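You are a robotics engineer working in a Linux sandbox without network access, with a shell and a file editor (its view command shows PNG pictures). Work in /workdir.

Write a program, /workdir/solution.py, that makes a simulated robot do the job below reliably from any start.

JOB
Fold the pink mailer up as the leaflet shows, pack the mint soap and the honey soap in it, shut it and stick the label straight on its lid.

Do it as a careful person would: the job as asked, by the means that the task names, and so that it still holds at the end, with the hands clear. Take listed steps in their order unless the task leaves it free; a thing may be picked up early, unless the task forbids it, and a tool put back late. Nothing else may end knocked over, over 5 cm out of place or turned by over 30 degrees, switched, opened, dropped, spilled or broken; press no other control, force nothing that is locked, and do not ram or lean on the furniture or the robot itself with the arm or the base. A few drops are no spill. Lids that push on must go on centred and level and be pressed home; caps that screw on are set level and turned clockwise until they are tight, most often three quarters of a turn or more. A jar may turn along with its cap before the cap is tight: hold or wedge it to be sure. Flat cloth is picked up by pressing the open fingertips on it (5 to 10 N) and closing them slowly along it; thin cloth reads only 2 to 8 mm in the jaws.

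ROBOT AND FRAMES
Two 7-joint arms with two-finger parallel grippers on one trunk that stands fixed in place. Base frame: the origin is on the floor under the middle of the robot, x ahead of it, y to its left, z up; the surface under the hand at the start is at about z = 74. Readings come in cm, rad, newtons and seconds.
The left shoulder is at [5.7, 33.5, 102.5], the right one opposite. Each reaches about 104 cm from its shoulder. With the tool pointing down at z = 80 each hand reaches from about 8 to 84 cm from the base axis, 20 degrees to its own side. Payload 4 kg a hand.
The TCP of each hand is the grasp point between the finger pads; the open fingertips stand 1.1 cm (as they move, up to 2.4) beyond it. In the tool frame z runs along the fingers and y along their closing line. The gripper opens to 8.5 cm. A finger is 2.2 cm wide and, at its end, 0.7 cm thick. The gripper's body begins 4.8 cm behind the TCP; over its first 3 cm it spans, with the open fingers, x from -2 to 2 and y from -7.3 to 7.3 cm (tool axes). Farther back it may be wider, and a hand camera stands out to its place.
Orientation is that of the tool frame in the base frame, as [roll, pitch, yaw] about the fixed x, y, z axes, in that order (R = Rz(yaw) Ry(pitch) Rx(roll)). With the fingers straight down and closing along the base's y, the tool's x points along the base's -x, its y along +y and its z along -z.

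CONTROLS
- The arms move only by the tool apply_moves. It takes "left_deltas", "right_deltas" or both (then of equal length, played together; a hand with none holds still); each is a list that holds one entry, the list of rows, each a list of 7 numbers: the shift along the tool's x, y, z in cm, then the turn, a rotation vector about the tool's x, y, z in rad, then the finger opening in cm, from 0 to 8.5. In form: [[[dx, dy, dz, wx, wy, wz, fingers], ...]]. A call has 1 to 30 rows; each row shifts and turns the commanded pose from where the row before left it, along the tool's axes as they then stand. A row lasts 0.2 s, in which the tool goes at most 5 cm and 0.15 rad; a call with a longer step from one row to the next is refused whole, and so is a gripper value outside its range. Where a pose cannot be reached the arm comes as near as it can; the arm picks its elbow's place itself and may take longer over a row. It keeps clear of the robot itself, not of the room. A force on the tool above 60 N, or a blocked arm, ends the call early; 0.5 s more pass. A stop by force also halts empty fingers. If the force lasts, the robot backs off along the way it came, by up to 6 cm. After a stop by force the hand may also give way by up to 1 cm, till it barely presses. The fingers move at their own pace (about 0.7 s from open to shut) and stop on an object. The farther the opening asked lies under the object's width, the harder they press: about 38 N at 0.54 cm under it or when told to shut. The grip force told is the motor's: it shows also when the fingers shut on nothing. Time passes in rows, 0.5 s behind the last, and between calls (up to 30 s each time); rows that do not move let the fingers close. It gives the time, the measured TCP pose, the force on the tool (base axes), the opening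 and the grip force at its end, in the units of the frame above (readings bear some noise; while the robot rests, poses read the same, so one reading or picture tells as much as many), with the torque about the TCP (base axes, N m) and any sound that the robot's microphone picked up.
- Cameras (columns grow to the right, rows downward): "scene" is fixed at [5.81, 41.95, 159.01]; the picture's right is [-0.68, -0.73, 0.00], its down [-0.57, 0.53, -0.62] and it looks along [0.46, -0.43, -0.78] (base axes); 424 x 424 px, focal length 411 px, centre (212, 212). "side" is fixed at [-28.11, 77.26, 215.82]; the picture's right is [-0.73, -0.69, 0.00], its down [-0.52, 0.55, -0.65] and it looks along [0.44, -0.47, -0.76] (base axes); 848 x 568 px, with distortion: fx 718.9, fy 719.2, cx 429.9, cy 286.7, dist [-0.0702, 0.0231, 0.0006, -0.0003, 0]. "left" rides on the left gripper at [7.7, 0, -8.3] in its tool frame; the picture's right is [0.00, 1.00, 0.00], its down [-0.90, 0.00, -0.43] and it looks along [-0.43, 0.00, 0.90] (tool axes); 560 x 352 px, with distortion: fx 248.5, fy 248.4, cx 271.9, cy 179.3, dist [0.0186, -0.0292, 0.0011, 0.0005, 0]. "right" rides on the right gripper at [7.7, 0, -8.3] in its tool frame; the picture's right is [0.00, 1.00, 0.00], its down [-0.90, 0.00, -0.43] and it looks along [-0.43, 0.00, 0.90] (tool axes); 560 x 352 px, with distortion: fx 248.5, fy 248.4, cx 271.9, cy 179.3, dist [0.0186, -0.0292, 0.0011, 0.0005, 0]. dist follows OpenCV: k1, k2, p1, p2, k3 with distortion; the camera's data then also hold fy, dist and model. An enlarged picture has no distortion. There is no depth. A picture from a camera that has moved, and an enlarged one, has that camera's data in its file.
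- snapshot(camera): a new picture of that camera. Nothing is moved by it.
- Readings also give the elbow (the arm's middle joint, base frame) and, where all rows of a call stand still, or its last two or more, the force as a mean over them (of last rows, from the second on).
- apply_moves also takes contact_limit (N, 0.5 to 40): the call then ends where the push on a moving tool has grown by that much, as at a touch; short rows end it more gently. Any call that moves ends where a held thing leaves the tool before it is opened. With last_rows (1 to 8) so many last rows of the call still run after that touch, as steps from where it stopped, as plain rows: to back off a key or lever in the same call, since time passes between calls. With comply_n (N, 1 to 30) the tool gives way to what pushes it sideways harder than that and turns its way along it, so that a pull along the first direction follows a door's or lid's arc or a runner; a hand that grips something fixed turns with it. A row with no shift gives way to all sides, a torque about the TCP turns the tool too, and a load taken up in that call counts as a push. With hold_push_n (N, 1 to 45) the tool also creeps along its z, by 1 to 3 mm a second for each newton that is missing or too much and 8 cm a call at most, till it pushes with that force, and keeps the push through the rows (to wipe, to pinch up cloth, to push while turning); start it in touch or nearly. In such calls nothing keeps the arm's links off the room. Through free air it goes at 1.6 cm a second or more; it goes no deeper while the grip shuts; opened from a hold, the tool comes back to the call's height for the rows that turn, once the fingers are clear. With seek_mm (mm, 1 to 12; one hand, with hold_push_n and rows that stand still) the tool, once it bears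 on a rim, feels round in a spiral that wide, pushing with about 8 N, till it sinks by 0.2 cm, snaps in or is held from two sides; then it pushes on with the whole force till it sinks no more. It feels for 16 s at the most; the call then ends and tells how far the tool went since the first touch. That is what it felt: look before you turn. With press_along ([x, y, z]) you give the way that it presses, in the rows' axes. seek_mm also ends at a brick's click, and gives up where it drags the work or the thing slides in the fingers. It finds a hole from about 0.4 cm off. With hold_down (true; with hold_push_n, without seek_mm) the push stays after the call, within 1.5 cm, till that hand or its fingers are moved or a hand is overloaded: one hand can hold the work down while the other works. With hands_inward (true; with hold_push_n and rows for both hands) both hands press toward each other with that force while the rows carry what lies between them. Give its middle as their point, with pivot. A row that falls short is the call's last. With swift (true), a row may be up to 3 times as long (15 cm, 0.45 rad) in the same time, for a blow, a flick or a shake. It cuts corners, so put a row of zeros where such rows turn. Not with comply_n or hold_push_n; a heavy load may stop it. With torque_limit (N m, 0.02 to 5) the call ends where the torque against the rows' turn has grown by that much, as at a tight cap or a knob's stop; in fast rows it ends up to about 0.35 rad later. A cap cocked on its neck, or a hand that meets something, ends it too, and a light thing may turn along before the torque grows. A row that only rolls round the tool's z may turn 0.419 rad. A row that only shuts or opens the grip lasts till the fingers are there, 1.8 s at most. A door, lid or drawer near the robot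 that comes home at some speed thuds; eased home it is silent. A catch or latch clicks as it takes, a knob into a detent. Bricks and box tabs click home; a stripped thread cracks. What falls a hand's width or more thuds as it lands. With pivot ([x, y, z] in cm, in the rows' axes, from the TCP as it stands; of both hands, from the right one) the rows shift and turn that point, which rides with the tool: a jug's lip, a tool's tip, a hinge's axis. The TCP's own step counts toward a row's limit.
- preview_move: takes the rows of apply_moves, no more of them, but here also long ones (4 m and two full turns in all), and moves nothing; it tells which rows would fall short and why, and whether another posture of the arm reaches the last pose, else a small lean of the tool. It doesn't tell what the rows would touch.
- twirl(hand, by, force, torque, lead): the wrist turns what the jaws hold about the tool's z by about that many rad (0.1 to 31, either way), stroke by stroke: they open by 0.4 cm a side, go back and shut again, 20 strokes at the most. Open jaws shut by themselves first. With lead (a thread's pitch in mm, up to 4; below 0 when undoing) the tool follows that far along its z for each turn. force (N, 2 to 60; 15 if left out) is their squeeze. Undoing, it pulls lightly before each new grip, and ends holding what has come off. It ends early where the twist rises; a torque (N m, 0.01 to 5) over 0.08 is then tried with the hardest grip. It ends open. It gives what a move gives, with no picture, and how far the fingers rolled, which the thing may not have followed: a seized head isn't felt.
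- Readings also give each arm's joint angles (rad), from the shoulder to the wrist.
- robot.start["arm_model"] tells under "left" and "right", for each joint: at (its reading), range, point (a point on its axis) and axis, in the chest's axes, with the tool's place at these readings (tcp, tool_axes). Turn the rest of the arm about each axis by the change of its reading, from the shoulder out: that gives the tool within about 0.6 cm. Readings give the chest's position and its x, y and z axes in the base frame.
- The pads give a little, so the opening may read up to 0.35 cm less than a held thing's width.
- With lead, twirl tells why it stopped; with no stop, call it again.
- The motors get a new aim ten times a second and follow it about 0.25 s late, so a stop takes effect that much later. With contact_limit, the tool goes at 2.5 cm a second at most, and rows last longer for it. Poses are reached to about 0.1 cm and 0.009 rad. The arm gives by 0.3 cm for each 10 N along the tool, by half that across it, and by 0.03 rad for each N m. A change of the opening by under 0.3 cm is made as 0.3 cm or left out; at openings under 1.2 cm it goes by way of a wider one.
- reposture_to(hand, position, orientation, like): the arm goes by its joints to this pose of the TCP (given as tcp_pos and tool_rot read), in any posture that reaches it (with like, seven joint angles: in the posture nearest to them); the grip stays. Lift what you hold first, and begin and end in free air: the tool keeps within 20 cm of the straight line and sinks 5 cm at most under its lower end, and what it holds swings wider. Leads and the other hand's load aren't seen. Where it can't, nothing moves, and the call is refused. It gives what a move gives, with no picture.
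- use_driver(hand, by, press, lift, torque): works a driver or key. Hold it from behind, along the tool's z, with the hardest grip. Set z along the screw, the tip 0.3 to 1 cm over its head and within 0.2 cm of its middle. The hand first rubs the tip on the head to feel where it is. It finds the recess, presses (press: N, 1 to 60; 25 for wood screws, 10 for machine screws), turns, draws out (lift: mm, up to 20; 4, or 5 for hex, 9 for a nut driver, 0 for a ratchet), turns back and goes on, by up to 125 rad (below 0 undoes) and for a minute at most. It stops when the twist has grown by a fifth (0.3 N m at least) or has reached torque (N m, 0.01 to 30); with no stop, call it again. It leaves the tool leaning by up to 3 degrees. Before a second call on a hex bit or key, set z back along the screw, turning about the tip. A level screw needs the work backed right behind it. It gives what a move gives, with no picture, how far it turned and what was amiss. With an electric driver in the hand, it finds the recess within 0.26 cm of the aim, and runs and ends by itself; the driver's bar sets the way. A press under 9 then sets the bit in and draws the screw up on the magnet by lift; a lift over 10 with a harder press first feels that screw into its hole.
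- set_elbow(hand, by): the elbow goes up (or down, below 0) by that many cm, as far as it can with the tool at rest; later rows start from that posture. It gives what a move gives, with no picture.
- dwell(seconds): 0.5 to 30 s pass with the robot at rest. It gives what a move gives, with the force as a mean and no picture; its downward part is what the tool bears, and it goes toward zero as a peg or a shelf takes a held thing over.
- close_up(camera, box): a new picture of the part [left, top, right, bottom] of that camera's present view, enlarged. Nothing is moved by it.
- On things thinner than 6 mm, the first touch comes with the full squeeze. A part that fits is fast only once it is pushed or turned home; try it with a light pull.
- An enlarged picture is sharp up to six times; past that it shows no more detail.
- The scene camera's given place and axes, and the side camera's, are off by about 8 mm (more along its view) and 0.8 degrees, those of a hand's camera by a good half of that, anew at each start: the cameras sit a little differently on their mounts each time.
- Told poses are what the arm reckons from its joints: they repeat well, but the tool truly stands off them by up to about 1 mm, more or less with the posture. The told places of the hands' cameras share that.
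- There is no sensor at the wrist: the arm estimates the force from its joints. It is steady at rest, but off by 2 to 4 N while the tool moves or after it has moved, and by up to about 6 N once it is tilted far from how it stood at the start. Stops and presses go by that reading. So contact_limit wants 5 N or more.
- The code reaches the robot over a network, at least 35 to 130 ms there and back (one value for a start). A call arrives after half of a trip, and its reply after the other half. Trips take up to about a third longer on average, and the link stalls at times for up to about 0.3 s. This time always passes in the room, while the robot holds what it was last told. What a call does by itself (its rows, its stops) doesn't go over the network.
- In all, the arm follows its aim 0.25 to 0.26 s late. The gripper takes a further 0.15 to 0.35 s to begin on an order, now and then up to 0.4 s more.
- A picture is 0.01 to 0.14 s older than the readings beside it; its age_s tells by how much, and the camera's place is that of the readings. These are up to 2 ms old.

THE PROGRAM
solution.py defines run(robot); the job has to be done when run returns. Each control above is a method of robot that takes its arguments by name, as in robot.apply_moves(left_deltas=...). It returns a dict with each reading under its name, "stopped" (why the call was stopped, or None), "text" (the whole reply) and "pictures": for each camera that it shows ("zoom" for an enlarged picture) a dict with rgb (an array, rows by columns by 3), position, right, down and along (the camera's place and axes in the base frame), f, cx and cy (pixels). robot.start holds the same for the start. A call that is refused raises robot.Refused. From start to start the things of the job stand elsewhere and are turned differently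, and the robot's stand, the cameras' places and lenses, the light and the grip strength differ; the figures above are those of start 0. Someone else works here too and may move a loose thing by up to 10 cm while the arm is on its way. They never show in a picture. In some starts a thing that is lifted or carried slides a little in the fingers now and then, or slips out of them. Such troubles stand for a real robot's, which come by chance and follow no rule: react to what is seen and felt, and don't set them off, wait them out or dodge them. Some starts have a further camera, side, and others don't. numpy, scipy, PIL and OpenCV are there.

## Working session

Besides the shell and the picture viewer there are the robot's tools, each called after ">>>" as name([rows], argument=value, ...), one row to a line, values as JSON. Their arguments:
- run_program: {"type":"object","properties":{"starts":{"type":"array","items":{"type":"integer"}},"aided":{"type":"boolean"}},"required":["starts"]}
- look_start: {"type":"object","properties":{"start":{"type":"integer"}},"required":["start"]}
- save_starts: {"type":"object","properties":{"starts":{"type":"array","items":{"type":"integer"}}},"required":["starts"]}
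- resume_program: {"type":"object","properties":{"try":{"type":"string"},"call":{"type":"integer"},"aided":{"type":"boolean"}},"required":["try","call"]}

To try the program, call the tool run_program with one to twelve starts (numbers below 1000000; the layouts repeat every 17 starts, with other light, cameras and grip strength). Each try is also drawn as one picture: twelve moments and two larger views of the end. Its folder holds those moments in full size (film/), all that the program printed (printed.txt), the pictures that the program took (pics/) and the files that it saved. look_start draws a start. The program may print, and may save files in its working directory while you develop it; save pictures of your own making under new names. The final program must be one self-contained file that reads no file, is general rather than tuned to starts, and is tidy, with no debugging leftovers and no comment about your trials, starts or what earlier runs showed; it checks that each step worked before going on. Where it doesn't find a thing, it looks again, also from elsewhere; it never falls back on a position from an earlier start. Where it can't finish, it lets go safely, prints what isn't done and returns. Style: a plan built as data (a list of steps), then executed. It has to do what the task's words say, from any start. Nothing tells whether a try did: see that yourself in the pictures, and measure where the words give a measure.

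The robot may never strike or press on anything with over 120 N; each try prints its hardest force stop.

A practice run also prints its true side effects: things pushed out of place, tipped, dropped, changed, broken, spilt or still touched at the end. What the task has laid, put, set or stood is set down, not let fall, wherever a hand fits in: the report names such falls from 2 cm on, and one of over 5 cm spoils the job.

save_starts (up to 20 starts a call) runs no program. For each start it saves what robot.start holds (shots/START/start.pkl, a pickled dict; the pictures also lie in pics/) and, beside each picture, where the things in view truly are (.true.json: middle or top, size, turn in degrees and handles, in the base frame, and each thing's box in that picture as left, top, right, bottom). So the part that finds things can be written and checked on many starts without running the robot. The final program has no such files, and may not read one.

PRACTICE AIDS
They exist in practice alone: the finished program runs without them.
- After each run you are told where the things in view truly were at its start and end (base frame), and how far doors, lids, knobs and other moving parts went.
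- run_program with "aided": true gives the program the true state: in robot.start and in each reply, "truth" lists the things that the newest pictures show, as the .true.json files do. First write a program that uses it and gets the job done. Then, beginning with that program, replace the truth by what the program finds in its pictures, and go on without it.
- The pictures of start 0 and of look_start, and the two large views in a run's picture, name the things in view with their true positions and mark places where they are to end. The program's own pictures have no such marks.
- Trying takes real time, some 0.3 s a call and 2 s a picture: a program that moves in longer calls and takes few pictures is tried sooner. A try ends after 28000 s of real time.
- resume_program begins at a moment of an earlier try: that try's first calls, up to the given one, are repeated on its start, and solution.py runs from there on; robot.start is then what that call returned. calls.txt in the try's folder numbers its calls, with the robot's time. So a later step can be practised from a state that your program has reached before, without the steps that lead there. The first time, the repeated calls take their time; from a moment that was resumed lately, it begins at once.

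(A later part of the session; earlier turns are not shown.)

```bash
cd /workdir && cat dev/job.py && cat solution.py
```

```text
from base import *
CARD = 0.16
HALF = [(-10.46, 0), (-10.46, 8.86), (-10.2, 11.0), (-8.85, 13.4), (-5.15, 13.4), (-5.0, 14.7), (-4.7, 14.7), (-4.4, 20.7), (4.4, 20.7), (4.7, 14.7), (5.0, 14.7), (5.15, 13.4),
        (8.85, 13.4), (10.2, 11.0), (10.5, 8.3), (11.2, 10.0), (12.5, 11.5), (14.7, 13.0), (17.9, 13.0), (19.7, 8.3), (20.06, 7.9), (23.1, 7.9), (24.6, 7.25), (25.25, 5.7)]
OUTLINE = np.array(HALF + [(x, -y) for x, y in HALF[:0:-1]])
NAME = {1: 'left', -1: 'right'}
wrap = lambda a: (a + 180) % 360 - 180

def tipped(q, dx=0, dy=0, dz=0):
    """the pose whose fingertip corner at (dx, dy) in the tool's axes is where q has the middle of the tips"""
    return mod(q, -axes(q) @ [dx, dy, dz])

class Job:
    def __init__(s, robot):
        s.r = robot; s.b = Bot(robot); s.F = None
    def locate(s):
        b = s.b
        T = {t['name']: t for t in b.last.get('truth', [])}
        for cam in ('scene', 'side', 'left', 'right'):
            if 'pink mailer' in T: break
            b.last['truth'] = s.r.snapshot(camera=cam)['truth']; T = {t['name']: t for t in b.last['truth']}
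        s.F = b.frame()
    def rep(s, tag, pic=None):
        b = s.b
        if pic: b.last['truth'] = s.r.snapshot(camera=pic)['truth']
        print('%s t%.0f' % (tag, b.last['time']), *[h[0] + str((s.F.M.T @ b.force(h)).round(0).astype(int)) for h in HANDS], b.state(), *b.sounds); b.sounds = []
    def at(s, side, x, y, z, head, lx=0, ly=0, g=0):
        return s.F(x, side * y, z, side * head, lx, side * ly, g)
    def go(s, side, way, other=None, **kw):
        ways = {NAME[side]: way}
        if other is not None: ways[NAME[-side]] = other
        return s.b.move(**ways, **kw)
    def cmd(s, side):
        return s.b.cmd[NAME[side]]
    def back_off(s, side, d):
        q = s.cmd(side)
        return mod(q, -axes(q)[:, 2] * d)
    def hover(s, side, q, height):
        a = s.cmd(side); z = s.F.c[2] + height
        s.go(side, [mod(a, z=max(a[2], z)), mod(q, z=max(q[2], z))])
    def hold(s, side, x, y, lx, ly, press, z=CARD, head=None):
        head = math.degrees(math.atan2(ly, lx)) - 180 if head is None else head
        head = (head + 220) % 360 - 220
        q = tipped(s.at(side, x, y, z, head, lx, ly), -1.1)
        return [mod(q, UP * 8), mod(q, UP * 0.4), mod(q, -UP * press)]
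    def press(s, side, way):
        s.go(side, way[:-1]); s.go(side, way[-1], step=0.7)

    def slide(s, edge, y):
        b = s.b
        for attempt in range(6):
            s.locate(); F = s.F
            goal = np.array([edge + 12.5, y])
            if abs(F.yaw) < 3 and np.abs(F.c[:2] - goal).max() < 1.0: return
            turn = -F.yaw / math.ceil(abs(F.yaw) / 62 + 1e-9)
            frames = []
            for t in np.linspace(0, 1, 9):
                yaw = F.yaw + turn * t
                pts = OUTLINE @ rz(yaw)[:2, :2].T
                want = np.array([max(edge - 1.5 - pts[:, 0].min(), goal[0] if abs(yaw) < 30 else 0), y - (pts[:, 1].min() + 20.8)])
                frames.append(Frame(*(F.c[:2] + (want - F.c[:2]) * min(1, t * 1.5)), F.c[2], yaw))
            u = frames[4].M[1, :2]
            ways = {}
            for side in (1, -1):
                p = next(p for p in (np.array([2.5, 0]) + side * u * r for r in np.arange(13, 5, -0.5)) if cv2.pointPolygonTest(OUTLINE.astype(np.float32), tuple(p), True) > 2.2)
                ways[NAME[side]] = [P(*f.pt(*p, CARD - 0.6), -150 * side + f.yaw - frames[4].yaw, 0, 0) for f in frames]
            b.move(**{h: [mod(w[0], UP * 10), mod(w[0], UP * 1.0)] for h, w in ways.items()})
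            b.move(**{h: w[0] for h, w in ways.items()}, step=0.5)
            b.move(**ways, step=1.2)
            s.F = b.F = frames[-1]; s.rep('slid')
            b.move(**{h: mod(w[-1], UP * 10) for h, w in ways.items()})

    def front(s, c=0.55):
        s.locate()
        def lead(x, z, lean=0):
            return tipped(s.at(-1, x, 2.4, z, -180, -lean, 0), -1.1)
        def arc(x0, r, a, lean=0):
            return lead(x0 - r * cos(a), r * sin(a), lean)
        way = s.hold(1, 8.2, -1.5, 15, 26, 1.7)
        s.go(1, way[:2], [lead(-11, 8), lead(-11, 0.5)])
        s.go(1, way[2], lead(-11, -0.2), step=0.7)
        s.go(-1, lead(-10.46 + c, -0.2), step=0.3); s.rep('in')
        s.go(-1, [arc(4.9, 15.36 - c, a) for a in (3, 6)], step=0.25); s.rep('6')
        s.go(-1, [arc(4.9, 15.36 - c, a) for a in (12, 18)], step=0.5); s.rep('18')
        s.go(-1, [arc(4.9, 15.36 - c, a) for a in (24, 30, 36, 42)], step=0.7); s.rep('42')
        s.go(-1, [arc(4.9, 17.5, 40), arc(4.9, 18, 20, 15), lead(-12.5, 1.8, 35)]); s.rep('off', 'side')
        s.go(-1, lead(-8.6, 1.7, 35), step=1.5); s.rep('under')
        s.press(1, [s.back_off(1, 7)] + s.hold(1, 2.5, -1, 15, 26, 0.9)[1:]); s.rep('base')
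        s.go(-1, [arc(-4.91, 4.3, a, 30 if a < 120 else 20) for a in (35, 50, 65, 80, 95, 110, 125, 140)], step=1.5); s.rep('140')
        s.r.dwell(seconds=10)
        s.go(-1, [arc(-4.91, 4.3, a, 20) for a in (120, 100, 80, 60)] + [lead(-9, 12, 20)], step=2)
        s.go(1, s.back_off(1, 12))

    def back(s):
        def under(a, r=17.3, y=8.5, lean=55, off=1.4, d=2.9):
            return tipped(s.at(-1, 4.9 + r * cos(a) + off * sin(a), y, r * sin(a) - off * cos(a), -90, 0, lean), dz=-d)
        def over(a, r, y, lean):
            return s.touching(s.at(-1, 4.9 + r * cos(a), y, r * sin(a), -90, 0, lean), [sin(a), 0, -cos(a)])
        foot = tipped(s.at(1, 0.5, 1, CARD, -180, -10, 0), 1.1)
        entry = tipped(s.at(-1, 21.9, 10, 2.3, -90, 0, 55), 1.1)
        s.go(1, [mod(foot, UP * 12), mod(foot, UP * 3)], [mod(entry, UP * 16), mod(entry, UP * 8)])
        s.go(1, mod(foot, UP * 0.3), step=1.5); s.go(1, mod(foot, -UP * 1.0), step=0.7); s.rep('held')
        s.go(-1, [entry, mod(entry, s.F.M @ [0, 3.6, 0])], step=2)
        s.go(-1, [under(a) for a in (20, 30, 40, 55, 70, 85)], step=2); s.rep('85')
        s.go(-1, [under(a) for a in (70, 55, 43)], step=3)
        foot = tipped(s.at(1, -1.5, 14.3, CARD, -90, 0, 42), -1.1)
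        s.go(1, [mod(s.cmd(1), UP * 8), mod(foot, UP * 8), mod(foot, UP * 0.5)])
        s.go(1, mod(foot, -UP * 1.2), step=0.7); s.rep('held')
        s.go(-1, [under(a) for a in (55, 70, 85, 100)] + [over(112, 16.5, 5, 45), over(125, 15, 3, 25), over(136, 13, 0, 10)], step=2); s.rep('136')
        s.go(-1, [over(138, 4.6, 0, 10), over(147, 4.6, 0, 10)], step=1.5); s.rep('147')
        s.r.dwell(seconds=10)
        s.go(-1, [over(137, 4.6, 0, 10), over(132, 12, 0, 10), over(120, 17, 0, 10), over(100, 19, 0, 10), over(80, 19, 0, 10), over(80, 23, 0, 10)], step=2); s.rep('rest')
        s.go(1, mod(s.cmd(1), UP * 2.5)); s.go(1, s.back_off(1, 10)); s.rep('free')

    def touching(s, q, normal, up=2.0):
        """q shifted along the normal (box frame) till the fingers just touch the card whose middle plane runs through q"""
        n = s.F.M @ normal; R = axes(q); g = q[6] / 2 + 0.75
        low = min(R @ [a, b, -d] @ n for a in (-1.1, 1.1) for b in (-g, g) for d in (0, up))
        return mod(q, n * (CARD / 2 - low))

    def ready(s, side, q):
        """by way of the hand's own side, into a fresh posture with q's orientation"""
        a = s.cmd(side); spot = np.array([max(s.F.c[0] - 2, 46), s.F.c[1] + side * 25, s.F.c[2] + 27])
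        s.go(side, [mod(a, z=max(a[2], spot[2] - 4)), np.r_[spot, a[3:]]])
        s.b.ready(NAME[side], np.r_[spot, q[3:]])
    def approach(s, side, q, d=8, height=23):
        s.ready(side, q)
        out = mod(q, -axes(q)[:, 2] * d)
        s.go(side, [mod(out, z=max(out[2], s.F.c[2] + height)), out]); s.go(side, q, step=2.5)
    def grip_pose(s, side, g=0, lean=26, z=2.7, y=4):
        return s.at(side, -4.95, y, z, -90, -1, lean, g)
    def drag(s, side, x, y):
        s.F = s.b.F = Frame(x, y, s.F.c[2], 0)
        s.go(side, s.grip_pose(side), step=2); s.rep('dragged')
    def grip_front(s, side, **kw):
        q = s.grip_pose(side, 4, **kw)
        s.approach(side, q)
        s.pinch(side); s.rep('grip %.2f' % s.b.last[NAME[side] + '_grip_width'])
    def pinch(s, side):
        q = s.cmd(side)
        s.go(side, mod(q, g=1.3)); s.go(side, mod(q, g=0), rest=2)
    def let_go(s, side, g=3, d=9):
        s.go(side, mod(s.cmd(side), g=g), rest=2)
        s.go(side, s.back_off(side, d))

    def ears(s, side):
        def push(end, a, r, z, head, lx, ly):
            x = end * 5.05
            return s.touching(s.at(side, x - end * r * sin(a), 8.86 + r * cos(a), z, head, lx, ly), [end * cos(a), side * sin(a), 0])
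        def sweep(end, keys):
            return [push(end, *(np.array(u) + (np.array(v) - u) * t)) for u, v in zip(keys, keys[1:]) for t in (0.5, 1)]
        keys = [(-20, 4.3, 1.4, -90, 0, 50), (20, 4.1, 1.4, -90, -2, 50), (50, 3.8, 1.6, -95, -16, 47), (90, 3.5, 1.6, -125, -26, 32), (125, 3.5, 1.3, -165, -27, 12), (160, 3.5, 1.2, -180, -27, 8)]
        s.approach(side, push(1, *keys[0]))
        s.go(side, sweep(1, keys[:4]), step=1.0); s.rep('90')
        s.go(side, sweep(1, keys[3:]), step=1.5); s.rep('back ear')
        s.r.dwell(seconds=3)
        s.go(side, [push(1, 130, 3.5, 1.3, -180, -27, 8), push(1, 100, 3.5, 2.0, -180, -27, 8), mod(push(1, 95, 3.5, 2.4, -180, -25, 8), s.F.M @ [-2, 0, 5])], step=2); s.rep('rest', 'side')
        keys = [(-25, 3.4, 2.4, -180, -8, 10), (10, 3.4, 2.4, -180, -8, 10), (50, 3.4, 2.4, -180, -8, 10), (90, 3.4, 2.4, -180, -8, 10), (125, 3.4, 2.4, -180, -6, 10), (160, 3.4, 2.4, -180, -4, 10)]
        q = push(-1, *keys[0])
        s.go(side, [mod(q, UP * 5), q])
        s.go(side, sweep(-1, keys), step=1.5); s.rep('front ear')
        s.r.dwell(seconds=3)
        s.go(side, [push(-1, 130, *keys[0][1:]), mod(push(-1, 110, *keys[0][1:]), UP * 8)], step=2); s.rep('rest', 'side')

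    def nudge(s, side, a=92, wait=0):
        def over(a, r):
            return s.touching(s.at(side, 4.9 + r * cos(a), 3, r * sin(a), -90, 0, 15), [sin(a), 0, -cos(a)])
        s.ready(side, over(62, 25)); s.hover(side, over(62, 25), 25)
        s.go(side, [over(62, 18.5), over(75, 18.5), over(a, 18.5)], step=2); s.rep('nudged', 'side')
        if wait: s.r.dwell(seconds=wait)
        s.go(side, [over(80, 18.5), over(72, 19), over(72, 24)], step=2); s.rep('rest', 'side')

    def rolled(s, side, q, angle):
        """the pose q when the box is rolled about its bottom edge on that side"""
        R = Rot.from_rotvec(s.F.M[:, 0] * -side * angle, degrees=True).as_matrix(); c = s.F.pt(0, side * 9.09, 0)
        p, X = tcp(q)
        return from_tcp(c + R @ (p - c), R @ X, q[6], q[3])

    def wall(s, side, x=-0.4, lx=-22):
        def inner(u, z, lean, g, lx=lx):
            return tipped(s.at(side, x, u, z, 0, lx, lean, g), 0, side * g / 2)
        def arc(a, g, r=8.0):
            return inner(9.09 + r * cos(a) + 0.8 * sin(a), r * sin(a) - 0.8 * cos(a), 45, g, lx * (a - 40) / 50)
        hold = s.cmd(-side)
        entry = inner(22.5, 8.5, 45, 0, 0)
        s.ready(side, entry)
        s.go(side, [mod(entry, UP * 8), entry], [s.rolled(-side, hold, 11), s.rolled(-side, hold, 22)], turn=4)
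        s.go(side, [inner(20, 7, 45, 0, 0), inner(16.8, 7, 45, 0, 0)], step=2); s.rep('under')
        s.go(side, [inner(16, 6.5, 45, 0, 0), arc(52, 0)], [s.rolled(-side, hold, 11), hold], step=1.5, turn=4); s.rep('52')
        s.go(side, [arc(65, 1.3), arc(78, 3), arc(90, 4.5)], step=1.5); s.rep('90')
        s.go(side, [inner(8.3, 9.3, 45, 6), inner(6.7, 9.0, 45, 6), inner(5.3, 7.3, 45, 6), inner(4.9, 4.6, 27, 4.9)], step=1); s.rep('k4')
        s.go(side, [inner(6.0, 2.8, 8, 3.3), inner(7.5, 2.6, 0, 1.8)], step=1); s.rep('k6')
        s.latch(side, x, lx)

    def latch(s, side, x=-0.4, lx=-22):
        for attempt in range(3):
            s.go(side, s.at(side, x, 8.85, 2.6, 0, lx, 0, 1.3), rest=2); s.go(side, mod(s.cmd(side), g=0), rest=2); s.rep('pinch %.2f' % s.b.last[NAME[side] + '_grip_width'])
            s.go(side, [s.at(side, x, 8.85, 2.6, 0, lx, 0, 1.3)], rest=2)
            s.go(side, [s.at(side, x, 9.7, 2.6, 0, lx, 0, 1.3), s.at(side, x, 9.7, 1.0, 0, lx, 0, 1.3)], step=0.4); done = any('click' in t for t in s.b.sounds); s.rep('drag')
            s.go(side, s.at(side, x, 8.85, 1.0, 0, lx, 0, 2.5)); s.go(side, s.back_off(side, 7.2))
            q = tipped(s.at(side, x - 0.8, 8.85, 5.8, 0, lx, 0, 0), -1.1)
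            s.go(side, mod(q, UP * 1.2), rest=2)
            for d in (0.5, 1.0):
                if done: break
                s.go(side, mod(q, -UP * d), step=0.4); done = any('click' in t for t in s.b.sounds); s.rep('press')
            s.go(side, mod(q, UP * 2))
            if done: break
            s.go(side, mod(q, UP * 2, g=3), rest=2)
        s.go(side, mod(q, s.F.M @ [-3, 0, 10]))

    def soap(s, name, y, push=0):
        t = {t['name']: t for t in s.r.snapshot(camera='scene')['truth']}[name]
        head = (t['yaw'] + 225) % 180 - 225
        print(t)
        q = P(*t['centre'][:2], s.F.c[2] + 0.75, head, 16 * cos(head), 16 * sin(head), 7.5)
        s.approach(1, q)
        s.go(1, mod(q, g=5.3)); s.go(1, mod(q, g=4.2), rest=3); g = s.b.last['left_grip_width']; s.rep('soap %.2f' % g)
        put = s.at(1, 0.2, y, 0.75 + CARD + 0.1, -180, -16, 0, 4.2)
        high = mod(put, s.F.M @ [-1.2, 0, 7])
        s.go(1, [mod(q, UP * 10, g=4.2), mod(high, s.F.M @ [-2, 12, 3]), high])
        s.go(1, [mod(put, UP * 2), put], step=1.5); s.rep('put')
        s.go(1, mod(put, g=5.5), rest=2)
        if push:
            def lean(y, a):
                return tipped(s.at(1, 0.2, y, 1.0, -180, -16, -a, 5.5), 0, -2.75)
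            s.go(1, [lean(y - 2.75, 8), lean(y - 2.3, 16), lean(push - 2.4, 16), lean(push - 2.75, 16)], step=0.7); s.rep('pushed')
        s.go(1, s.back_off(1, 9)); s.rep('packed')

    def grip_lid(s, side):
        s.approach(side, s.at(side, 4.9, 5.8, 11, -90, 0, 70, 4.5), d=9)
        s.pinch(side); s.rep('lid %.2f' % s.b.last[NAME[side] + '_grip_width'])

    def wing(s, side, g=3.6):
        def finger(x, y, g=g):
            return s.at(side, x + g / 2, y, 9.6, -90, 0, 70, g)
        s.approach(side, finger(7.2, 11.3), d=5)
        s.go(side, [finger(5.7, 11.3), finger(4.3, 11.3), finger(3.2, 10.8), finger(2.2, 9.8), finger(1.8, 8.6)], step=1.2); s.rep('90')
        s.go(side, [finger(1.8, 7), finger(1.9, 5.7), finger(4.72 - g / 2, 5.7)], step=1.2); s.rep('150')
        s.go(side, mod(s.cmd(side), g=0.9)); s.rep('pinch %.2f' % s.b.last[NAME[side] + '_grip_width'])
        s.go(side, mod(s.cmd(side), g=g)); s.go(side, [finger(1.8, 5.7), finger(1.8, 8.6), finger(1.8, 15)], step=2); s.rep('wing')

    def tuck(s, side, most=114):
        def over(a, r=3.9):
            return s.touching(s.at(side, 4.9 - r * sin(a), 2, 15.16 + r * cos(a), -90, 0, 20), [cos(a), 0, sin(a)])
        s.ready(side, over(-20)); s.hover(side, over(-20), 25)
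        s.go(side, [over(-20), over(0)])
        s.go(side, [over(a) for a in np.linspace(15, most, 8)], step=1.5); s.rep('tuck')
        s.go(side, [over(a) for a in (95, 75, 55, 35)] + [over(35, 9)], step=2); s.rep('rest')

    def shut(s, side, y=-3, g=3.4):
        def vee(a, t, lean):
            crease = np.array([4.9 - 9.54 * sin(a), 5.62 + 9.54 * cos(a)])
            d = g * cos(a - lean) / sin(t) - 0.12
            tip = crease + d * np.array([-sin(a + t), cos(a + t)]) + CARD / 2 * np.array([cos(a + t), sin(a + t)])
            x, z = tip + g / 2 * np.array([cos(lean), sin(lean)])
            return s.at(side, x, y, z, -90, -lean, 0, g)
        def top(a, d=1.6, g=6):
            return s.at(side, 4.9 - (9.54 - d) * sin(a) - g / 2, y, 5.62 + (9.54 - d) * cos(a) + CARD / 2, -90, 0, 0, g)
        q = tipped(s.at(-side, 0, 8.8, 5.78, -90, 0, 85), -1.1)
        s.go(-side, [mod(q, s.F.M @ [0, -side * 4, 2]), mod(q, UP * 0.8)]); s.go(-side, mod(q, -UP * 0.9), step=0.5); s.rep('held')
        s.let_go(side, g, 7)
        first = vee(0, 110, 0)
        s.go(side, [mod(first, s.F.M @ [-8, 0, 0]), mod(first, s.F.M @ [-8, 0, 8]), mod(first, s.F.M @ [0.6, 0, 8]), mod(first, s.F.M @ [0.6, 0, 4])])
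        s.go(side, first, step=1.2); s.rep('vee')
        for keys in ((8, 16, 24), (32, 40, 48), (54, 60), (64, 68)):
            s.go(side, [vee(a, 113, a * 0.38) for a in keys], step=0.8); s.rep('a%d' % keys[-1], 'side')
        s.go(side, top(70, 2.5), step=0.8, rest=2); s.rep('top')
        s.go(side, [top(80, 2), top(88), top(91)], step=0.6); s.rep('91')
        s.go(side, mod(top(90), -UP * 0.6), step=0.4); s.rep('home')
        s.go(side, mod(top(90), UP * 8), step=2); s.rep('free', 'side')
        s.go(-side, mod(q, UP * 1)); s.go(-side, mod(q, s.F.M @ [0, -side * 8, 6]))
import sys; sys.path.insert(0,'/workdir/dev')
from job import *
def run(robot):
    j = s = Job(robot); b = j.b
    s.F = b.F = F = Frame(46.8, 2.6, 74, 4)
    t = {t['name']: t for t in robot.snapshot(camera='scene')['truth']}['label']
    L = Frame(*t['centre'], t['yaw'] + 90)
    def lab(tag, G=F, pic=True):
        r = robot.snapshot(camera='scene')
        for t in r['truth']:
            if t['name'] == 'label': print('   ', tag, G.loc(np.array(t['centre'])), t['yaw'] + 90 - G.yaw, t['tilt'], t['size'], t['foot_top_z'], end=' ')
        print('   F', b.force('left'), b.force('right'), b.last['left_grip_width'], b.sounds); b.sounds = []
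        if pic:
            q = b.now('left'); b.zoom('left', q[:3] + axes(q)[:, 2] * 2, 7)
    phi = -60; u = np.array([cos(phi), sin(phi)])
    def pick(back, up, g):
        q = L(-2.3, 1.3, up, phi - 90, *(-78 * u), g)
        return mod(q, -axes(q)[:, 2] * back)
    def pose(z, tilt, g=0, back=0):
        x = 3.5 - math.sqrt(5.75 ** 2 - min(z, 3.8) ** 2)
        q = F(0, 0, 0, phi - 90, *(-75 * u), g)
        R = Rot.from_rotvec(F.M[:, 1] * tilt, degrees=True).as_matrix() @ axes(q)
        return from_tcp(F.pt(x, -0.9, 5.72 + z) - R[:, 2] * (tip_len(g) + back), R, g, q[3])
    b.cmd['left'][6] = 0
    q = F(2.6, -2.6, 5.72, 180, 0, -10, 0)
    def look(tag):
        lab(tag, pic=False); b.zoom('right', F.pt(0, -1, 5.7), 11)
    b.move(left=[pose(8, 15), pose(7, 28), pose(4.8, 28)])
    b.move(right=[mod(q, [0, -18, 20]), mod(q, [2, 0, 11])], rest=2); look('over')
    b.move(left=[pose(z, 28) for z in (3.8, 3.3, 2.8)], step=0.5); look('2.8')
    b.move(left=[pose(z, 28) for z in (2.1,)], step=0.5); look('2.1')
    b.move(left=[pose(z, 28) for z in (2.8, 3.3, 3.8, 4.8)], step=0.5); look('4.8')
    b.move(left=[pose(z, 28) for z in (6.5,)], step=0.5); look('6.5')
    print(b.state())
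```

```bash
cd /workdir && cat dev/model.py dev/rect.py dev/top.py dev/mont.py && ls shots/1 shots/1/pics runs | head -100
```

```text
from base import *
CARD = 0.16
def mirror(pts): return pts + [(x, -y) for x, y in pts[::-1]]
# name: parent, hinge point, hinge axis (fold is positive), outline in the flat blank
PANELS = {
    'base': (None, (0, 0), (1, 0), mirror([(-4.91, 9.09), (4.9, 9.09)])),
    'front': ('base', (-4.91, 0), (0, 1), mirror([(-10.46, 8.86), (-4.91, 8.86)])),
    'back': ('base', (4.9, 0), (0, -1), mirror([(4.9, 8.86), (10.52, 8.86)])),
    'lid': ('back', (10.52, 0), (0, -1), mirror([(10.52, 8.26), (20.06, 8.26)])),
    'tuck': ('lid', (20.06, 0), (0, -1), mirror([(20.06, 7.9), (23.1, 7.9), (24.6, 7.25), (25.25, 5.7)])),
}
for side, n in ((1, 'left'), (-1, 'right')):
    for name, parent, y, pts in (
            ('front ear', 'front', 8.86, [(-10.46, 8.86), (-10.2, 11.0), (-8.85, 13.4), (-5.15, 13.4), (-5.15, 8.86)]),
            ('back ear', 'back', 8.86, [(10.46, 8.86), (10.2, 11.0), (8.85, 13.4), (5.15, 13.4), (5.15, 8.86)]),
            ('outer', 'base', 9.09, [(-5, 9.09), (-5, 14.68), (5, 14.68), (5, 9.09)]),
            ('top', n + ' outer', 14.68, [(-4.85, 14.68), (-4.85, 15.16), (4.85, 15.16), (4.85, 14.68)]),
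            ('inner', n + ' top', 15.16, [(-4.7, 15.16), (-4.4, 20.7), (4.4, 20.7), (4.7, 15.16)]),
            ('wing', 'lid', 8.26, [(10.72, 8.26), (10.82, 9.16), (11.17, 9.96), (11.77, 10.76), (12.52, 11.46), (13.52, 12.26), (14.72, 12.96), (17.87, 12.96), (19.67, 8.26)])):
        PANELS[n + ' ' + name] = (parent, (0, side * y), (side, 0), [(x, side * v) for x, v in pts])

def placed(angles):
    """name -> (R, t): flat blank coordinates (z from the card's middle) to the box frame"""
    out = {}
    for name, (parent, point, axis, _) in PANELS.items():
        a = angles.get(name, angles.get(name.split(' ', 1)[-1], 0))
        R = Rot.from_rotvec(np.r_[axis, 0] * a, degrees=True).as_matrix(); p = np.r_[point, 0]
        Rp, tp = out[parent] if parent else (np.eye(3), np.array([0, 0, CARD / 2]))
        out[name] = Rp @ R, tp + Rp @ (p - R @ p)
    return out

def prism(poly, x0, x1, step=0.35):
    """surface points of a (y, z) polygon drawn out along x"""
    poly = np.array(poly, float); edge = np.vstack([np.linspace(a, b, int(np.linalg.norm(b - a) / step) + 2) for a, b in zip(poly, np.roll(poly, -1, 0))])
    xs = np.linspace(x0, x1, int((x1 - x0) / step) + 2)
    pts = [np.c_[np.full(len(edge), x), edge] for x in xs]
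    lo, hi = poly.min(0), poly.max(0)
    grid = np.array([(y, z) for y in np.arange(lo[0], hi[0], step) for z in np.arange(lo[1], hi[1], step) if cv2.pointPolygonTest(poly.astype(np.float32), (y, z), False) > 0]).reshape(-1, 2)
    return np.vstack(pts + [np.c_[np.full(len(grid), x), grid] for x in (x0, x1)])
def bar(a, b, r):
    a, b = np.array(a), np.array(b); d = unit(b - a) * r; n = np.array([-d[1], d[0]])
    return [a + n, a + (n - d) * .7, a - d, a - (n + d) * .7, a - n, b - n, b + (d - n) * .7, b + d, b + (n + d) * .7, b + n]
rect = lambda y0, y1, z0, z1: [(y0, z0), (y1, z0), (y1, z1), (y0, z1)]
def cyl(r, z0, z1): return np.array([(r * cos(a), r * sin(a), z) for a in range(0, 360, 6) for z in np.arange(z0, z1 + .01, 0.5)] + [(q * cos(a), q * sin(a), z1) for a in range(0, 360, 10) for q in np.arange(.5, r, .5)])
_cache = {}
def hand(g):
    """parts as points in the tool frame, z from the TCP"""
    g = round(g, 1)
    if g in _cache: return _cache[g]
    t = tip_len(g); h = g / 2; Z = -13.86
    joint = np.array([h + 0.77, t - 4.45]); outer = joint + [1.8, -0.65]
    a = math.atan2(4.4, 3.7) - math.atan2(joint[1] - Z - 6.09, joint[0] - 1.32)
    knee = np.array([3.06 + 3.15 * math.cos(a) - .376 * math.sin(a), Z + 5.49 - 3.15 * math.sin(a) - .376 * math.cos(a)])
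    one = {'pad': prism(rect(h, h + .75, t - 3.75, t), -1.1, 1.1),
           'link': np.vstack([prism([(h + .75, t - 1.5), (h + 1.4, t - 3.75), outer + [.3, .55], outer + [.6, -.3], joint + [-.55, -.4], (h + .3, t - 3.75)], -.8, .8),
                              prism(bar(outer, knee, .62), -1.35, 1.35), prism(bar((3.06, Z + 5.49), knee, .6), -.8, .8)]),
           'knuckle': prism(bar((1.32, Z + 6.09), joint, .6), -1.95, 1.95)}
    parts = {k + s: v * [1, m, 1] for k, v in one.items() for s, m in (('+', 1), ('-', -1))}
    parts['body'] = np.vstack([cyl(3.75, Z - 1, Z + 4.5), prism(rect(-3.8, 3.8, Z + 4.5, Z + 7.3), -3, 3, .5)])
    parts['wrist'] = cyl(4.6, Z - 18, Z - 1)
    parts['cam'] = np.vstack([prism(rect(-2.1, 2.1, -11.5, -7.5), 6.2, 10.2, .5), prism(rect(-1, 1, -13, -11), 3.7, 8, .5)])
    parts['box'] = prism(rect(-2, 2, -13.6, -9.6), -7.5, -3.7, .5)
    parts['vision'] = prism(rect(-4.6, 4.6, -18.5, -15.3), 3, 7.4, .5)
    _cache[g] = parts
    return parts
def world(q):
    p, R = tcp(q)
    return {k: v @ R.T + p for k, v in hand(q[6]).items()}
def gaps(q, angles, below=0.6):
    out = {}
    W = world(q)
    for name, (R, t) in placed(angles).items():
        poly = np.array(PANELS[name][3]); e = np.roll(poly, -1, 0) - poly
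        n = np.c_[e[:, 1], -e[:, 0]] / np.linalg.norm(e, axis=1)[:, None]
        if ((poly.mean(0) - poly[0]) @ n[0]) > 0: n = -n
        for part, pts in W.items():
            L = (pts - t) @ R
            near = np.abs(L[:, 2]) < below + .1
            if not near.any(): continue
            L = L[near]; d = (L[:, :2] @ n.T - (poly * n).sum(1)).max(1)
            gap = np.hypot(np.maximum(d, 0), np.maximum(np.abs(L[:, 2]) - CARD / 2, 0)).min()
            if gap < below: out[part + ':' + name] = gap
    for part, pts in W.items():
        if pts[:, 2].min() < (below if part.startswith('pad') else 2.6): out[part + ':table'] = pts[:, 2].min()
    return out
def between(a, b):
    from scipy.spatial import cKDTree
    A, B = (np.vstack(list(world(q).values()))[::3] for q in (a, b))
    return cKDTree(A).query(B)[0].min()
def report(tag, q, angles, other=None, below=0.6):
    print(tag, ' '.join('%s %.1f' % kv for kv in gaps(q, angles, below).items()), '' if other is None else '| hands %.1f' % between(q, other))
def draw(items, path='/workdir/pics/m.png', k=9):
    """items: (poses, angles); three views each: from the front, from the side, from above"""
    rows = []
    for poses, angles in items:
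        views = []
        for ax, ay, org in (((0, -1, 0), (0, 0, -1), (24, 25)), ((1, 0, 0), (0, 0, -1), (22, 25))):
            im = np.full((26 * k, 48 * k, 3), 255, np.uint8)
            pr = lambda p: np.c_[(p @ ax + org[0]) * k, (p @ ay + org[1]) * k].astype(int)
            for q in poses:
                for n, pts in world(q).items():
                    for u, v in pr(pts):
                        if 0 <= u < im.shape[1] and 0 <= v < im.shape[0]: im[v, u] = (0, 0, 0) if n.startswith('pad') else (160, 160, 160)
            for name, (R, t) in placed(angles).items():
                poly = np.array(PANELS[name][3]); cv2.polylines(im, [pr(np.c_[poly, 0 * poly[:, 0]] @ R.T + t)], True, (120, 0, 220), 1)
            views.append(im)
        rows.append(np.vstack(views))
    cv2.imwrite(path, np.hstack(rows))
import json,cv2,numpy as np,glob,sys
def load(f):
    c=json.load(open(f[:-4]+'.json')); c={k:(np.array(v) if isinstance(v,list) else v) for k,v in c.items()}
    c['rgb']=cv2.imread(f)[:,:,::-1].copy(); return c
def project(c,P):
    d=P-c['position']; z=d@c['along']; x=d@c['right']/z; y=d@c['down']/z
    if 'dist' in c:
        k1,k2,p1,p2,k3=c['dist']; r=x*x+y*y; k=1+k1*r+k2*r*r
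        x,y=x*k+2*p1*x*y+p2*(r+2*x*x), y*k+p1*(r+2*y*y)+2*p2*x*y
    return np.stack([c['cx']+c['f']*x, c['cy']+c.get('fy',c['f'])*y],-1)
import sys, pickle, numpy as np, cv2
sys.path.insert(0,'/workdir/dev')
def project(c, P):
    d = P - np.asarray(c['position'])
    z = d @ np.asarray(c['along'])
    x, y = d @ np.asarray(c['right']) / z, d @ np.asarray(c['down']) / z
    if c.get('dist') is not None:
        k1,k2,p1,p2,k3 = c['dist']; r2 = np.minimum(x*x+y*y, 2.2); k = 1+k1*r2+k2*r2**2+k3*r2**3
        x, y = x*k+2*p1*x*y+p2*(r2+2*x*x), y*k+p1*(r2+2*y*y)+2*p2*x*y
    return np.stack([c['cx']+c['f']*x, c['cy']+c.get('fy',c['f'])*y], -1)
tiles=[]
for s in range(17):
    st = pickle.load(open(f'/workdir/shots/{s}/start.pkl','rb'))
    c = st['pictures']['scene']
    xs = np.arange(100,5,-1/3); ys=np.arange(70,-70,-1/3)
    X,Y=np.meshgrid(xs,ys,indexing='ij')
    uv=project(c,np.stack([X,Y,np.full_like(X,74)],-1)).astype(np.float32)
    im=cv2.remap(c['rgb'][...,::-1].copy(),uv[...,0],uv[...,1],cv2.INTER_LINEAR)
    for x in range(20,100,20): cv2.line(im,(0,(100-x)*3),(10,(100-x)*3),(255,255,0),1); cv2.putText(im,str(x),(10,(100-x)*3+4),0,.35,(255,255,0))
    for y in range(-60,70,20): cv2.line(im,((70-y)*3,275),((70-y)*3,285),(255,255,0),1); cv2.putText(im,str(y),((70-y)*3-8,272),0,.35,(255,255,0))
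    cv2.putText(im,str(s)+(' side' if 'side' in st['pictures'] else ''),(40,20),0,.6,(0,255,255),2)
    tiles.append(im)
tiles+= [tiles[0]*0]*3
cv2.imwrite('/workdir/pics/top.png',np.vstack([np.hstack(tiles[i:i+4]) for i in range(0,20,4)]))
import sys,cv2,numpy as np
def mont(files,out,cols=3,w=560,h=None):
    ims=[]
    for f in files:
        i=cv2.imread(f)
        i=cv2.resize(i,(w,int(round(i.shape[0]*w/i.shape[1]))),interpolation=cv2.INTER_AREA if i.shape[1]>w else cv2.INTER_CUBIC)
        cv2.putText(i,f.split('/')[-1][:-4],(3,12),0,0.45,(0,255,255),1)
        ims.append(i)
    rows=[]
    for k in range(0,len(ims),cols):
        r=ims[k:k+cols]; H=max(i.shape[0] for i in r)
        r=[np.pad(i,((0,H-i.shape[0]),(0,0),(0,0))) for i in r]
        while len(r)<cols: r.append(r[0]*0)
        rows.append(np.hstack(r))
    cv2.imwrite(out,np.vstack(rows))
if __name__=='__main__':
    mont(sys.argv[4:],sys.argv[1],int(sys.argv[2]),int(sys.argv[3]))
runs:
002_start0
003_start0
004_start8
005_start8
006_start8
007_start8
008_start8
009_start8
010_start8
011_start8
012_start8
013_start22
013_start5
013_start6
014_start6
015_start6
016_start6
017_start6
018_start6
019_start22
019_start6
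020_start6
021_start1
021_start16
021_start23
022_start1
023_start1
024_start1
025_start1
026_start1
027_start1
028_start1
029_start1
030_start1
031_start1
032_start1
033_start1
034_start1
035_start1
036_start12
036_start2
036_start5
036_start9
037_start1
038_start1
039_start1
040_start1
041_start1
042_start1
043_start1
044_start1

shots/1:
pics
start.pkl

shots/1/pics:
000_left.json
000_left.png
000_left.true.json
000_right.json
000_right.png
000_right.true.json
000_scene.json
000_scene.png
000_scene.true.json
000_side.json
000_side.png
000_side.true.json
```

```bash
cd /workdir && ls runs/044_start1/pics runs/044_start1 && cat runs/044_start1/printed.txt && python dev/mont.py pics/m.png 3 500 runs/044_start1/pics/*zoom*.png; python dev/top.py
```

```text
runs/044_start1:
calls.txt
film
film.png
pics
printed.txt
solution.py

runs/044_start1/pics:
324_scene.json
324_scene.png
327_scene.json
327_scene.png
328_zoom.json
328_zoom.png
330_scene.json
330_scene.png
331_zoom.json
331_zoom.png
333_scene.json
333_scene.png
334_zoom.json
334_zoom.png
336_scene.json
336_scene.png
337_zoom.json
337_zoom.png
339_scene.json
339_scene.png
340_zoom.json
340_zoom.png
    over [ 1.24 -2.29  9.2 ] 5.0 39 [5.8, 7.0, 0.0] [80.6, 85.7]    F [ 1.7 -2.3  0.3] [ 2.6  0.8 -0.2] 0.03 []
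   pic | bw 91 fw 89 liw 90 llwg 89 low 90 lwt 89 l 91 rfe 89 riw 91 rlwg 89 row 90 rwt 88 tf 88
    2.8 [ 0.75 -2.16  7.7 ] 5.0 30 [5.8, 7.0, 0.0] [79.7, 83.7]    F [ 2.2 -2.1  1.6] [ 2.6  0.7 -0.2] 0.03 []
   pic | bw 91 fw 89 liw 90 llwg 89 low 90 lwt 89 l 91 rfe 89 riw 91 rlwg 89 row 90 rwt 88 tf 88
    2.1 [ 0.56 -2.04  7.3 ] 5.0 22 [5.8, 7.0, 0.0] [79.7, 83.0]    F [ 2.4 -1.7  1.3] [ 2.5  0.6 -0.2] 0.03 []
   pic | bw 91 fw 89 liw 90 llwg 89 low 90 lwt 89 l 91 rfe 89 riw 91 rlwg 89 row 90 rwt 88 tf 88
    4.8 [ 1.24 -2.29  9.3 ] 6.0 39 [5.8, 7.0, 0.0] [80.7, 85.8]    F [ 2.  -2.1 -1.6] [ 2.5  0.6 -0.3] 0.03 []
   pic | bw 91 fw 89 liw 90 llwg 89 low 90 lwt 89 l 91 rfe 89 riw 91 rlwg 89 row 90 rwt 88 tf 88
    6.5 [ 1.24 -2.29 10.9 ] 5.0 39 [5.8, 7.0, 0.0] [82.4, 87.4]    F [ 2.1 -1.6 -1.1] [ 2.5  0.7 -0.1] 0.03 []
   pic | bw 91 fw 89 liw 90 llwg 89 low 90 lwt 89 l 91 rfe 89 riw 91 rlwg 89 row 90 rwt 88 tf 88
| bw 91 fw 89 liw 90 llwg 89 low 90 lwt 89 l 91 rfe 89 riw 91 rlwg 89 row 90 rwt 88 tf 88
```

View /workdir/pics/m.png

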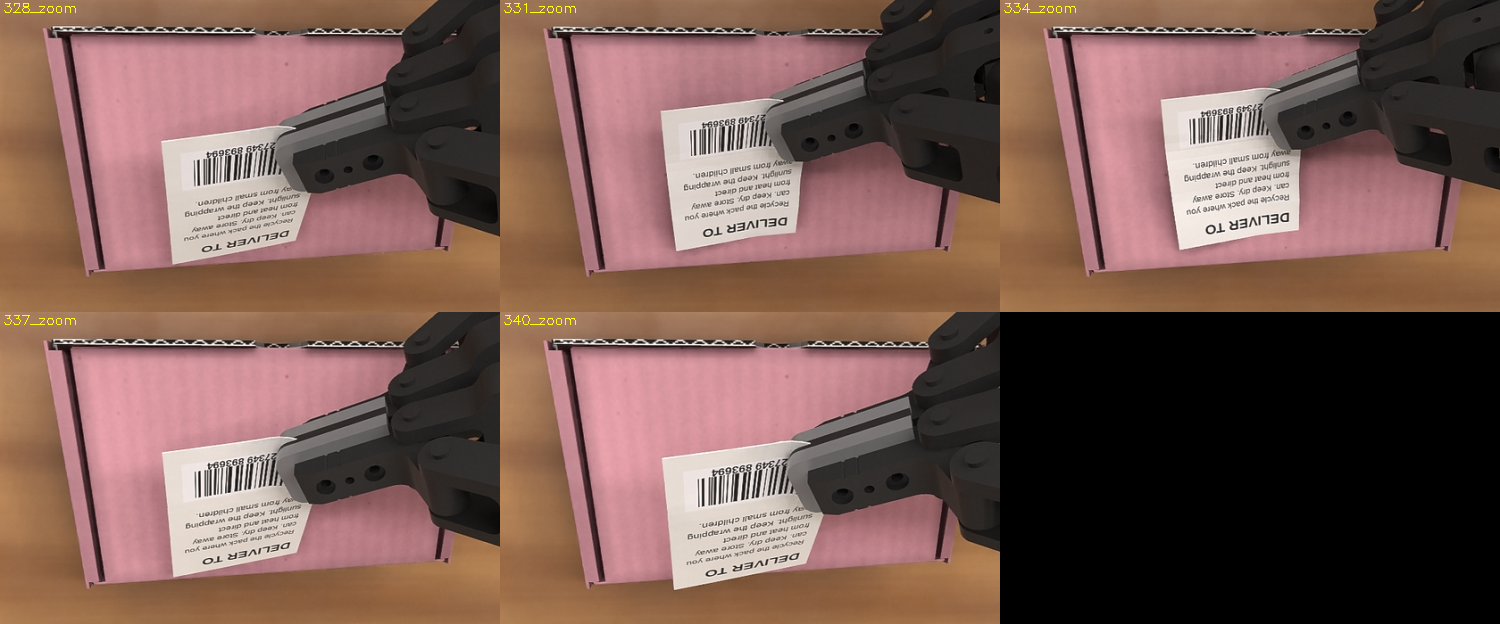

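View /workdir/pics/top.png

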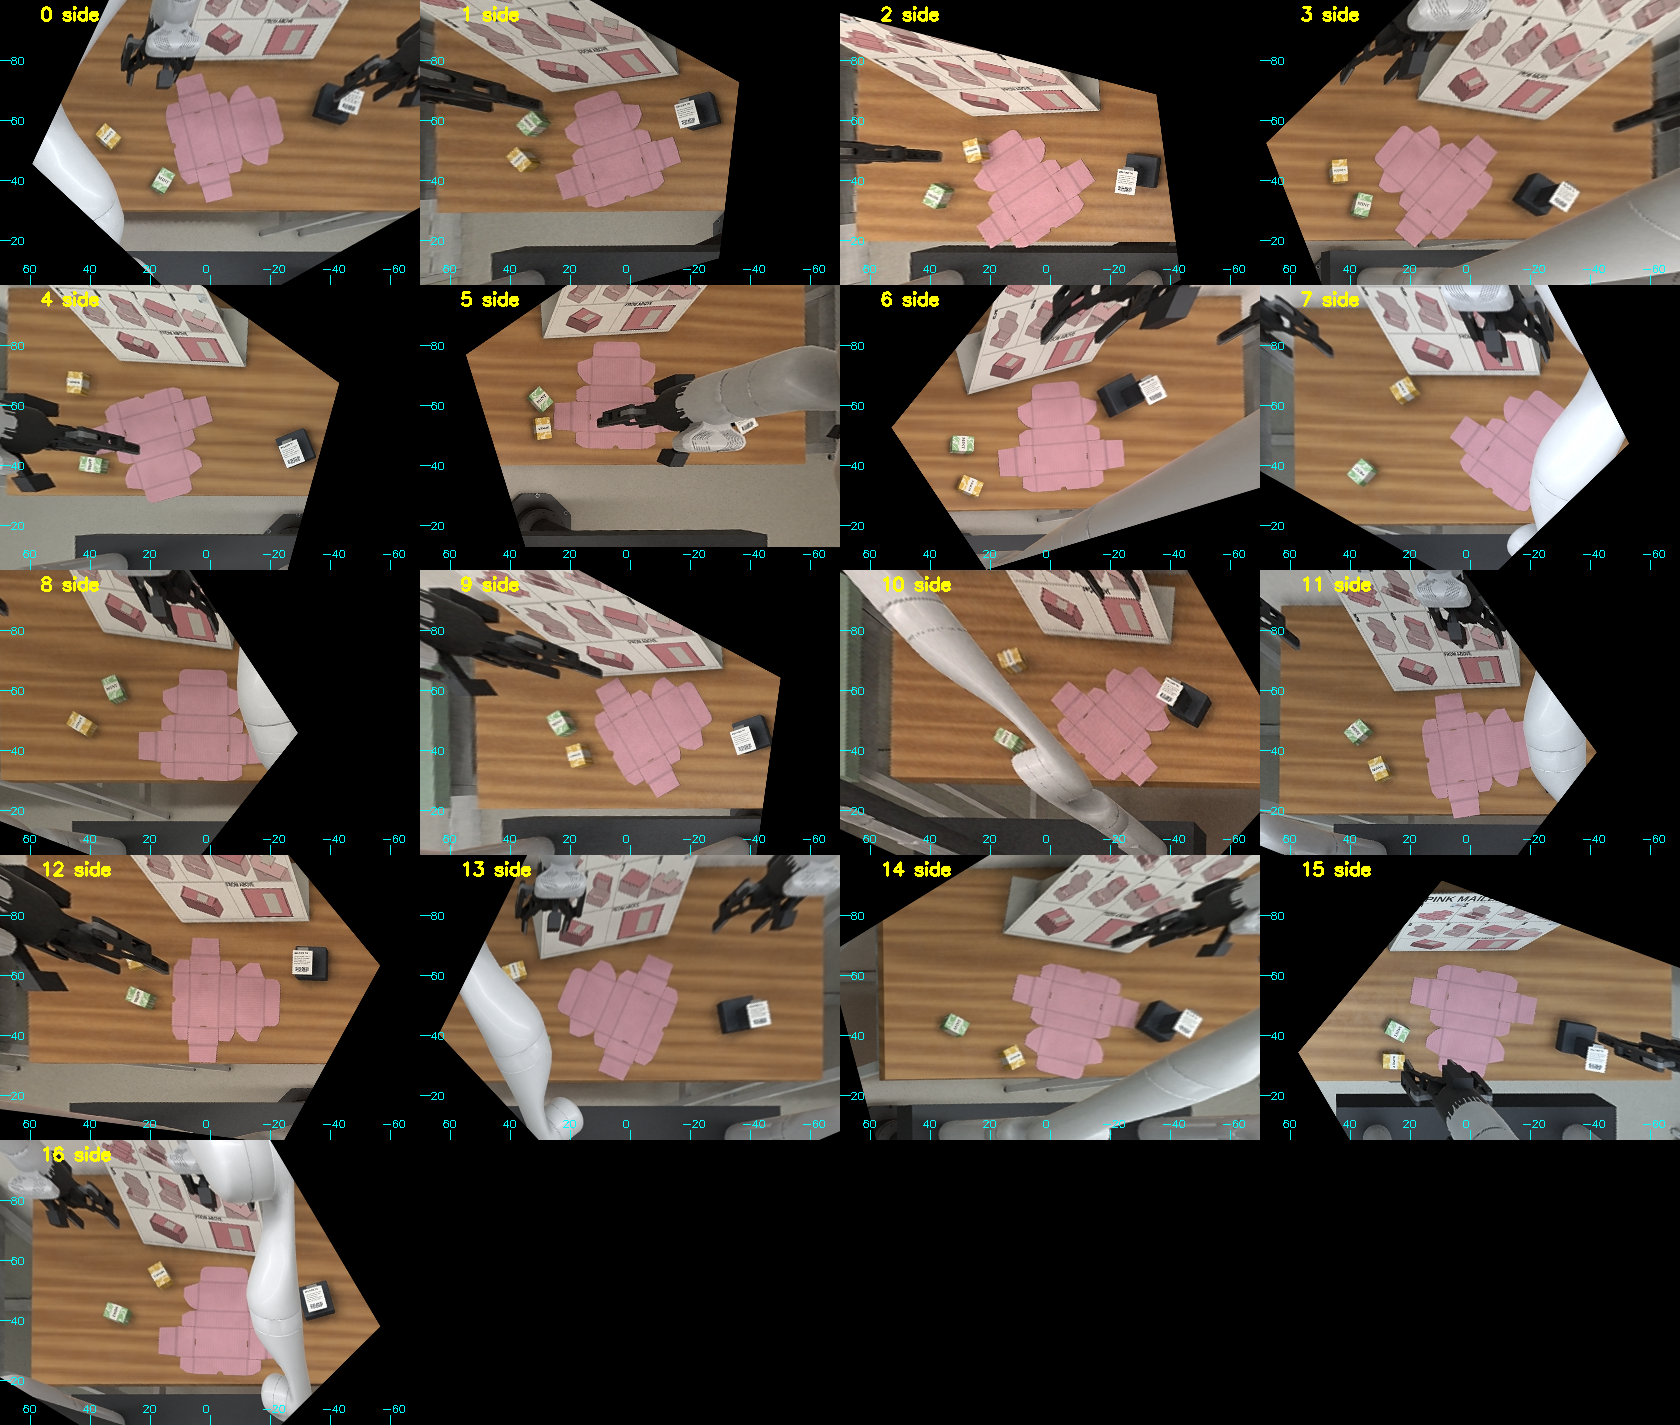

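```bash
cd /workdir && ls runs/036_start2/pics; python dev/mont.py pics/m.png 3 560 runs/036_start*/pics/*right.png shots/{0,3,7,10,13}/pics/000_left.png; cat shots/1/pics/000_scene.true.json | head -c 3000; cat runs/036_start2/pics/*right.json
```

```text
000_left.json
000_left.png
000_right.json
000_right.png
000_scene.json
000_scene.png
000_side.json
000_side.png
004_scene.json
004_scene.png
005_side.json
005_side.png
008_right.json
008_right.png
{"time_s": 0.0, "things": [{"name": "pink mailer", "centre": [44.2, 3.5, 74.1], "size": [18.1, 9.8, 0.2], "yaw": -73.0, "tilt": 0, "foot_top_z": [74.0, 74.2], "box": [159, 231, 236, 293]}, {"name": "mint soap", "centre": [58.9, 30.0, 75.0], "size": [7.0, 4.8, 2.0], "yaw": 132.0, "tilt": 0, "foot_top_z": [74.0, 76.0], "box": [226, 180, 258, 201]}, {"name": "pink mailer inside", "top": [44.6, 3.6, 74.2], "size": [14.2, 7.2], "yaw": -73.0}, {"name": "honey soap", "centre": [47.2, 33.5, 75.0], "size": [7.0, 4.8, 2.0], "yaw": 43.0, "tilt": 0, "foot_top_z": [74.0, 76.0], "box": [181, 176, 211, 197]}, {"name": "label", "centre": [59.0, -26.0, 81.5], "size": [5.8, 7.0, 0.0], "yaw": -76.0, "tilt": 0, "foot_top_z": [81.5, 81.6], "box": [281, 315, 343, 357]}, {"name": "pink mailer right wall top", "centre": [48.6, -10.8, 74.1], "moves": "turns", "axis": [-0.95, -0.3, 0.0], "pivot": [48.6, -10.5, 74.1], "now": -0.0, "shut_open": [90.0, 0.0], "box": [202, 297, 249, 314]}, {"name": "pink mailer right inner wall", "centre": [49.5, -13.6, 74.1], "handles": [[50.1, -15.5, 74.1]], "moves": "turns", "axis": [-0.95, -0.3, 0.0], "pivot": [48.7, -11.0, 74.1], "now": -0.0, "shut_open": [90.0, 0.0], "box": [203, 299, 262, 335]}, {"name": "pink mailer right back ear", "centre": [54.6, -4.7, 74.1], "handles": [[54.8, -6.4, 74.1]], "moves": "turns", "axis":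 [-0.95, -0.3, 0.0], "pivot": [54.2, -2.6, 74.1], "now": 0.0, "shut_open": [90.0, 0.0], "box": [236, 271, 263, 292]}, {"name": "pink mailer right outer wall", "centre": [47.7, -7.9, 74.1], "moves": "turns", "axis": [-0.95, -0.3, 0.0], "pivot": [46.9, -5.2, 74.1], "now": -0.0, "shut_open": [90.0, 0.0], "box": [189, 279, 249, 313]}, {"name": "pink mailer right lid wing", "centre": [62.0, -1.8, 74.1], "handles": [[63.5, -3.4, 74.1]], "moves": "turns", "axis": [-0.95, -0.3, 0.0], "pivot": [61.2, 0.1, 74.1], "now": 0.0, "shut_open": [90.0, 0.0], "box": [259, 258, 302, 278]}, {"name": "pink mailer right front ear", "centre": [40.3, -9.2, 74.1], "handles": [[41.1, -10.6, 74.1]], "moves": "turns", "axis": [-0.95, -0.3, 0.0], "pivot": [39.4, -7.2, 74.1], "now": -0.0, "shut_open": [90.0, 0.0], "box": [162, 292, 196, 314]}, {"name": "label stand", "centre": [62.3, -25.1, 77.7], "size": [10.0, 10.0, 7.5], "yaw": -76.0, "tilt": 0, "foot_top_z": [74.0, 81.5], "box": [283, 320, 372, 396]}, {"name": "pink mailer left lid wing", "centre": [55.8, 17.9, 74.1], "handles": [[56.2, 20.0, 74.1]], "moves": "turns", "axis": [0.95, 0.3, 0.0], "pivot": [56.3, 15.9, 74.1], "now": 0.0, "shut_open": [90.0, 0.0], "box": [223, 211, 258, 227]}, {"name": "pink mailer left back ear", "centre": [48.1, 16.2, 74.1], "handles": [[47.3, 17.6, 74.1]], "moves": "turns", "axis": [0.95, 0.3, 0.0], "pivot": [49.0, 14.2, 74.1], "now": 0.0, "shut_open": [90.0, 0.0], "box": [194, 218, 221, 231]}, {"name": "pink mailer left inner wall", "centre": [38.9, 20.6, 74.1], "handles": [[38.3, 22.5, 74.1]], "moves": "turns", "axis": [0.95, 0.3, 0.0], "pivot": [39.7, 18.0, 74.1]{"position": [37.88, -5.84, 110.3], "right": [-0.0001, 1.0, -0.0008], "down": [0.9029, 0.0004, 0.4297], "along": [0.4297, -0.0007, -0.9029], "f": 248.5,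 "cx": 271.9, "cy": 179.3, "fy": 248.4, "dist": [0.0186, -0.0292, 0.0011, 0.0005, 0], "model": "radial", "age_s": 0.034}{"position": [52.86, -12.04, 116.16], "right": [-0.0015, -1.0, -0.0011], "down": [-0.9863, 0.0017, -0.1655], "along": [0.1655, 0.0009, -0.9863], "f": 248.5, "cx": 271.9, "cy": 179.3, "fy": 248.4, "dist": [0.0186, -0.0292, 0.0011, 0.0005, 0], "model": "radial", "age_s": 0.037}
```

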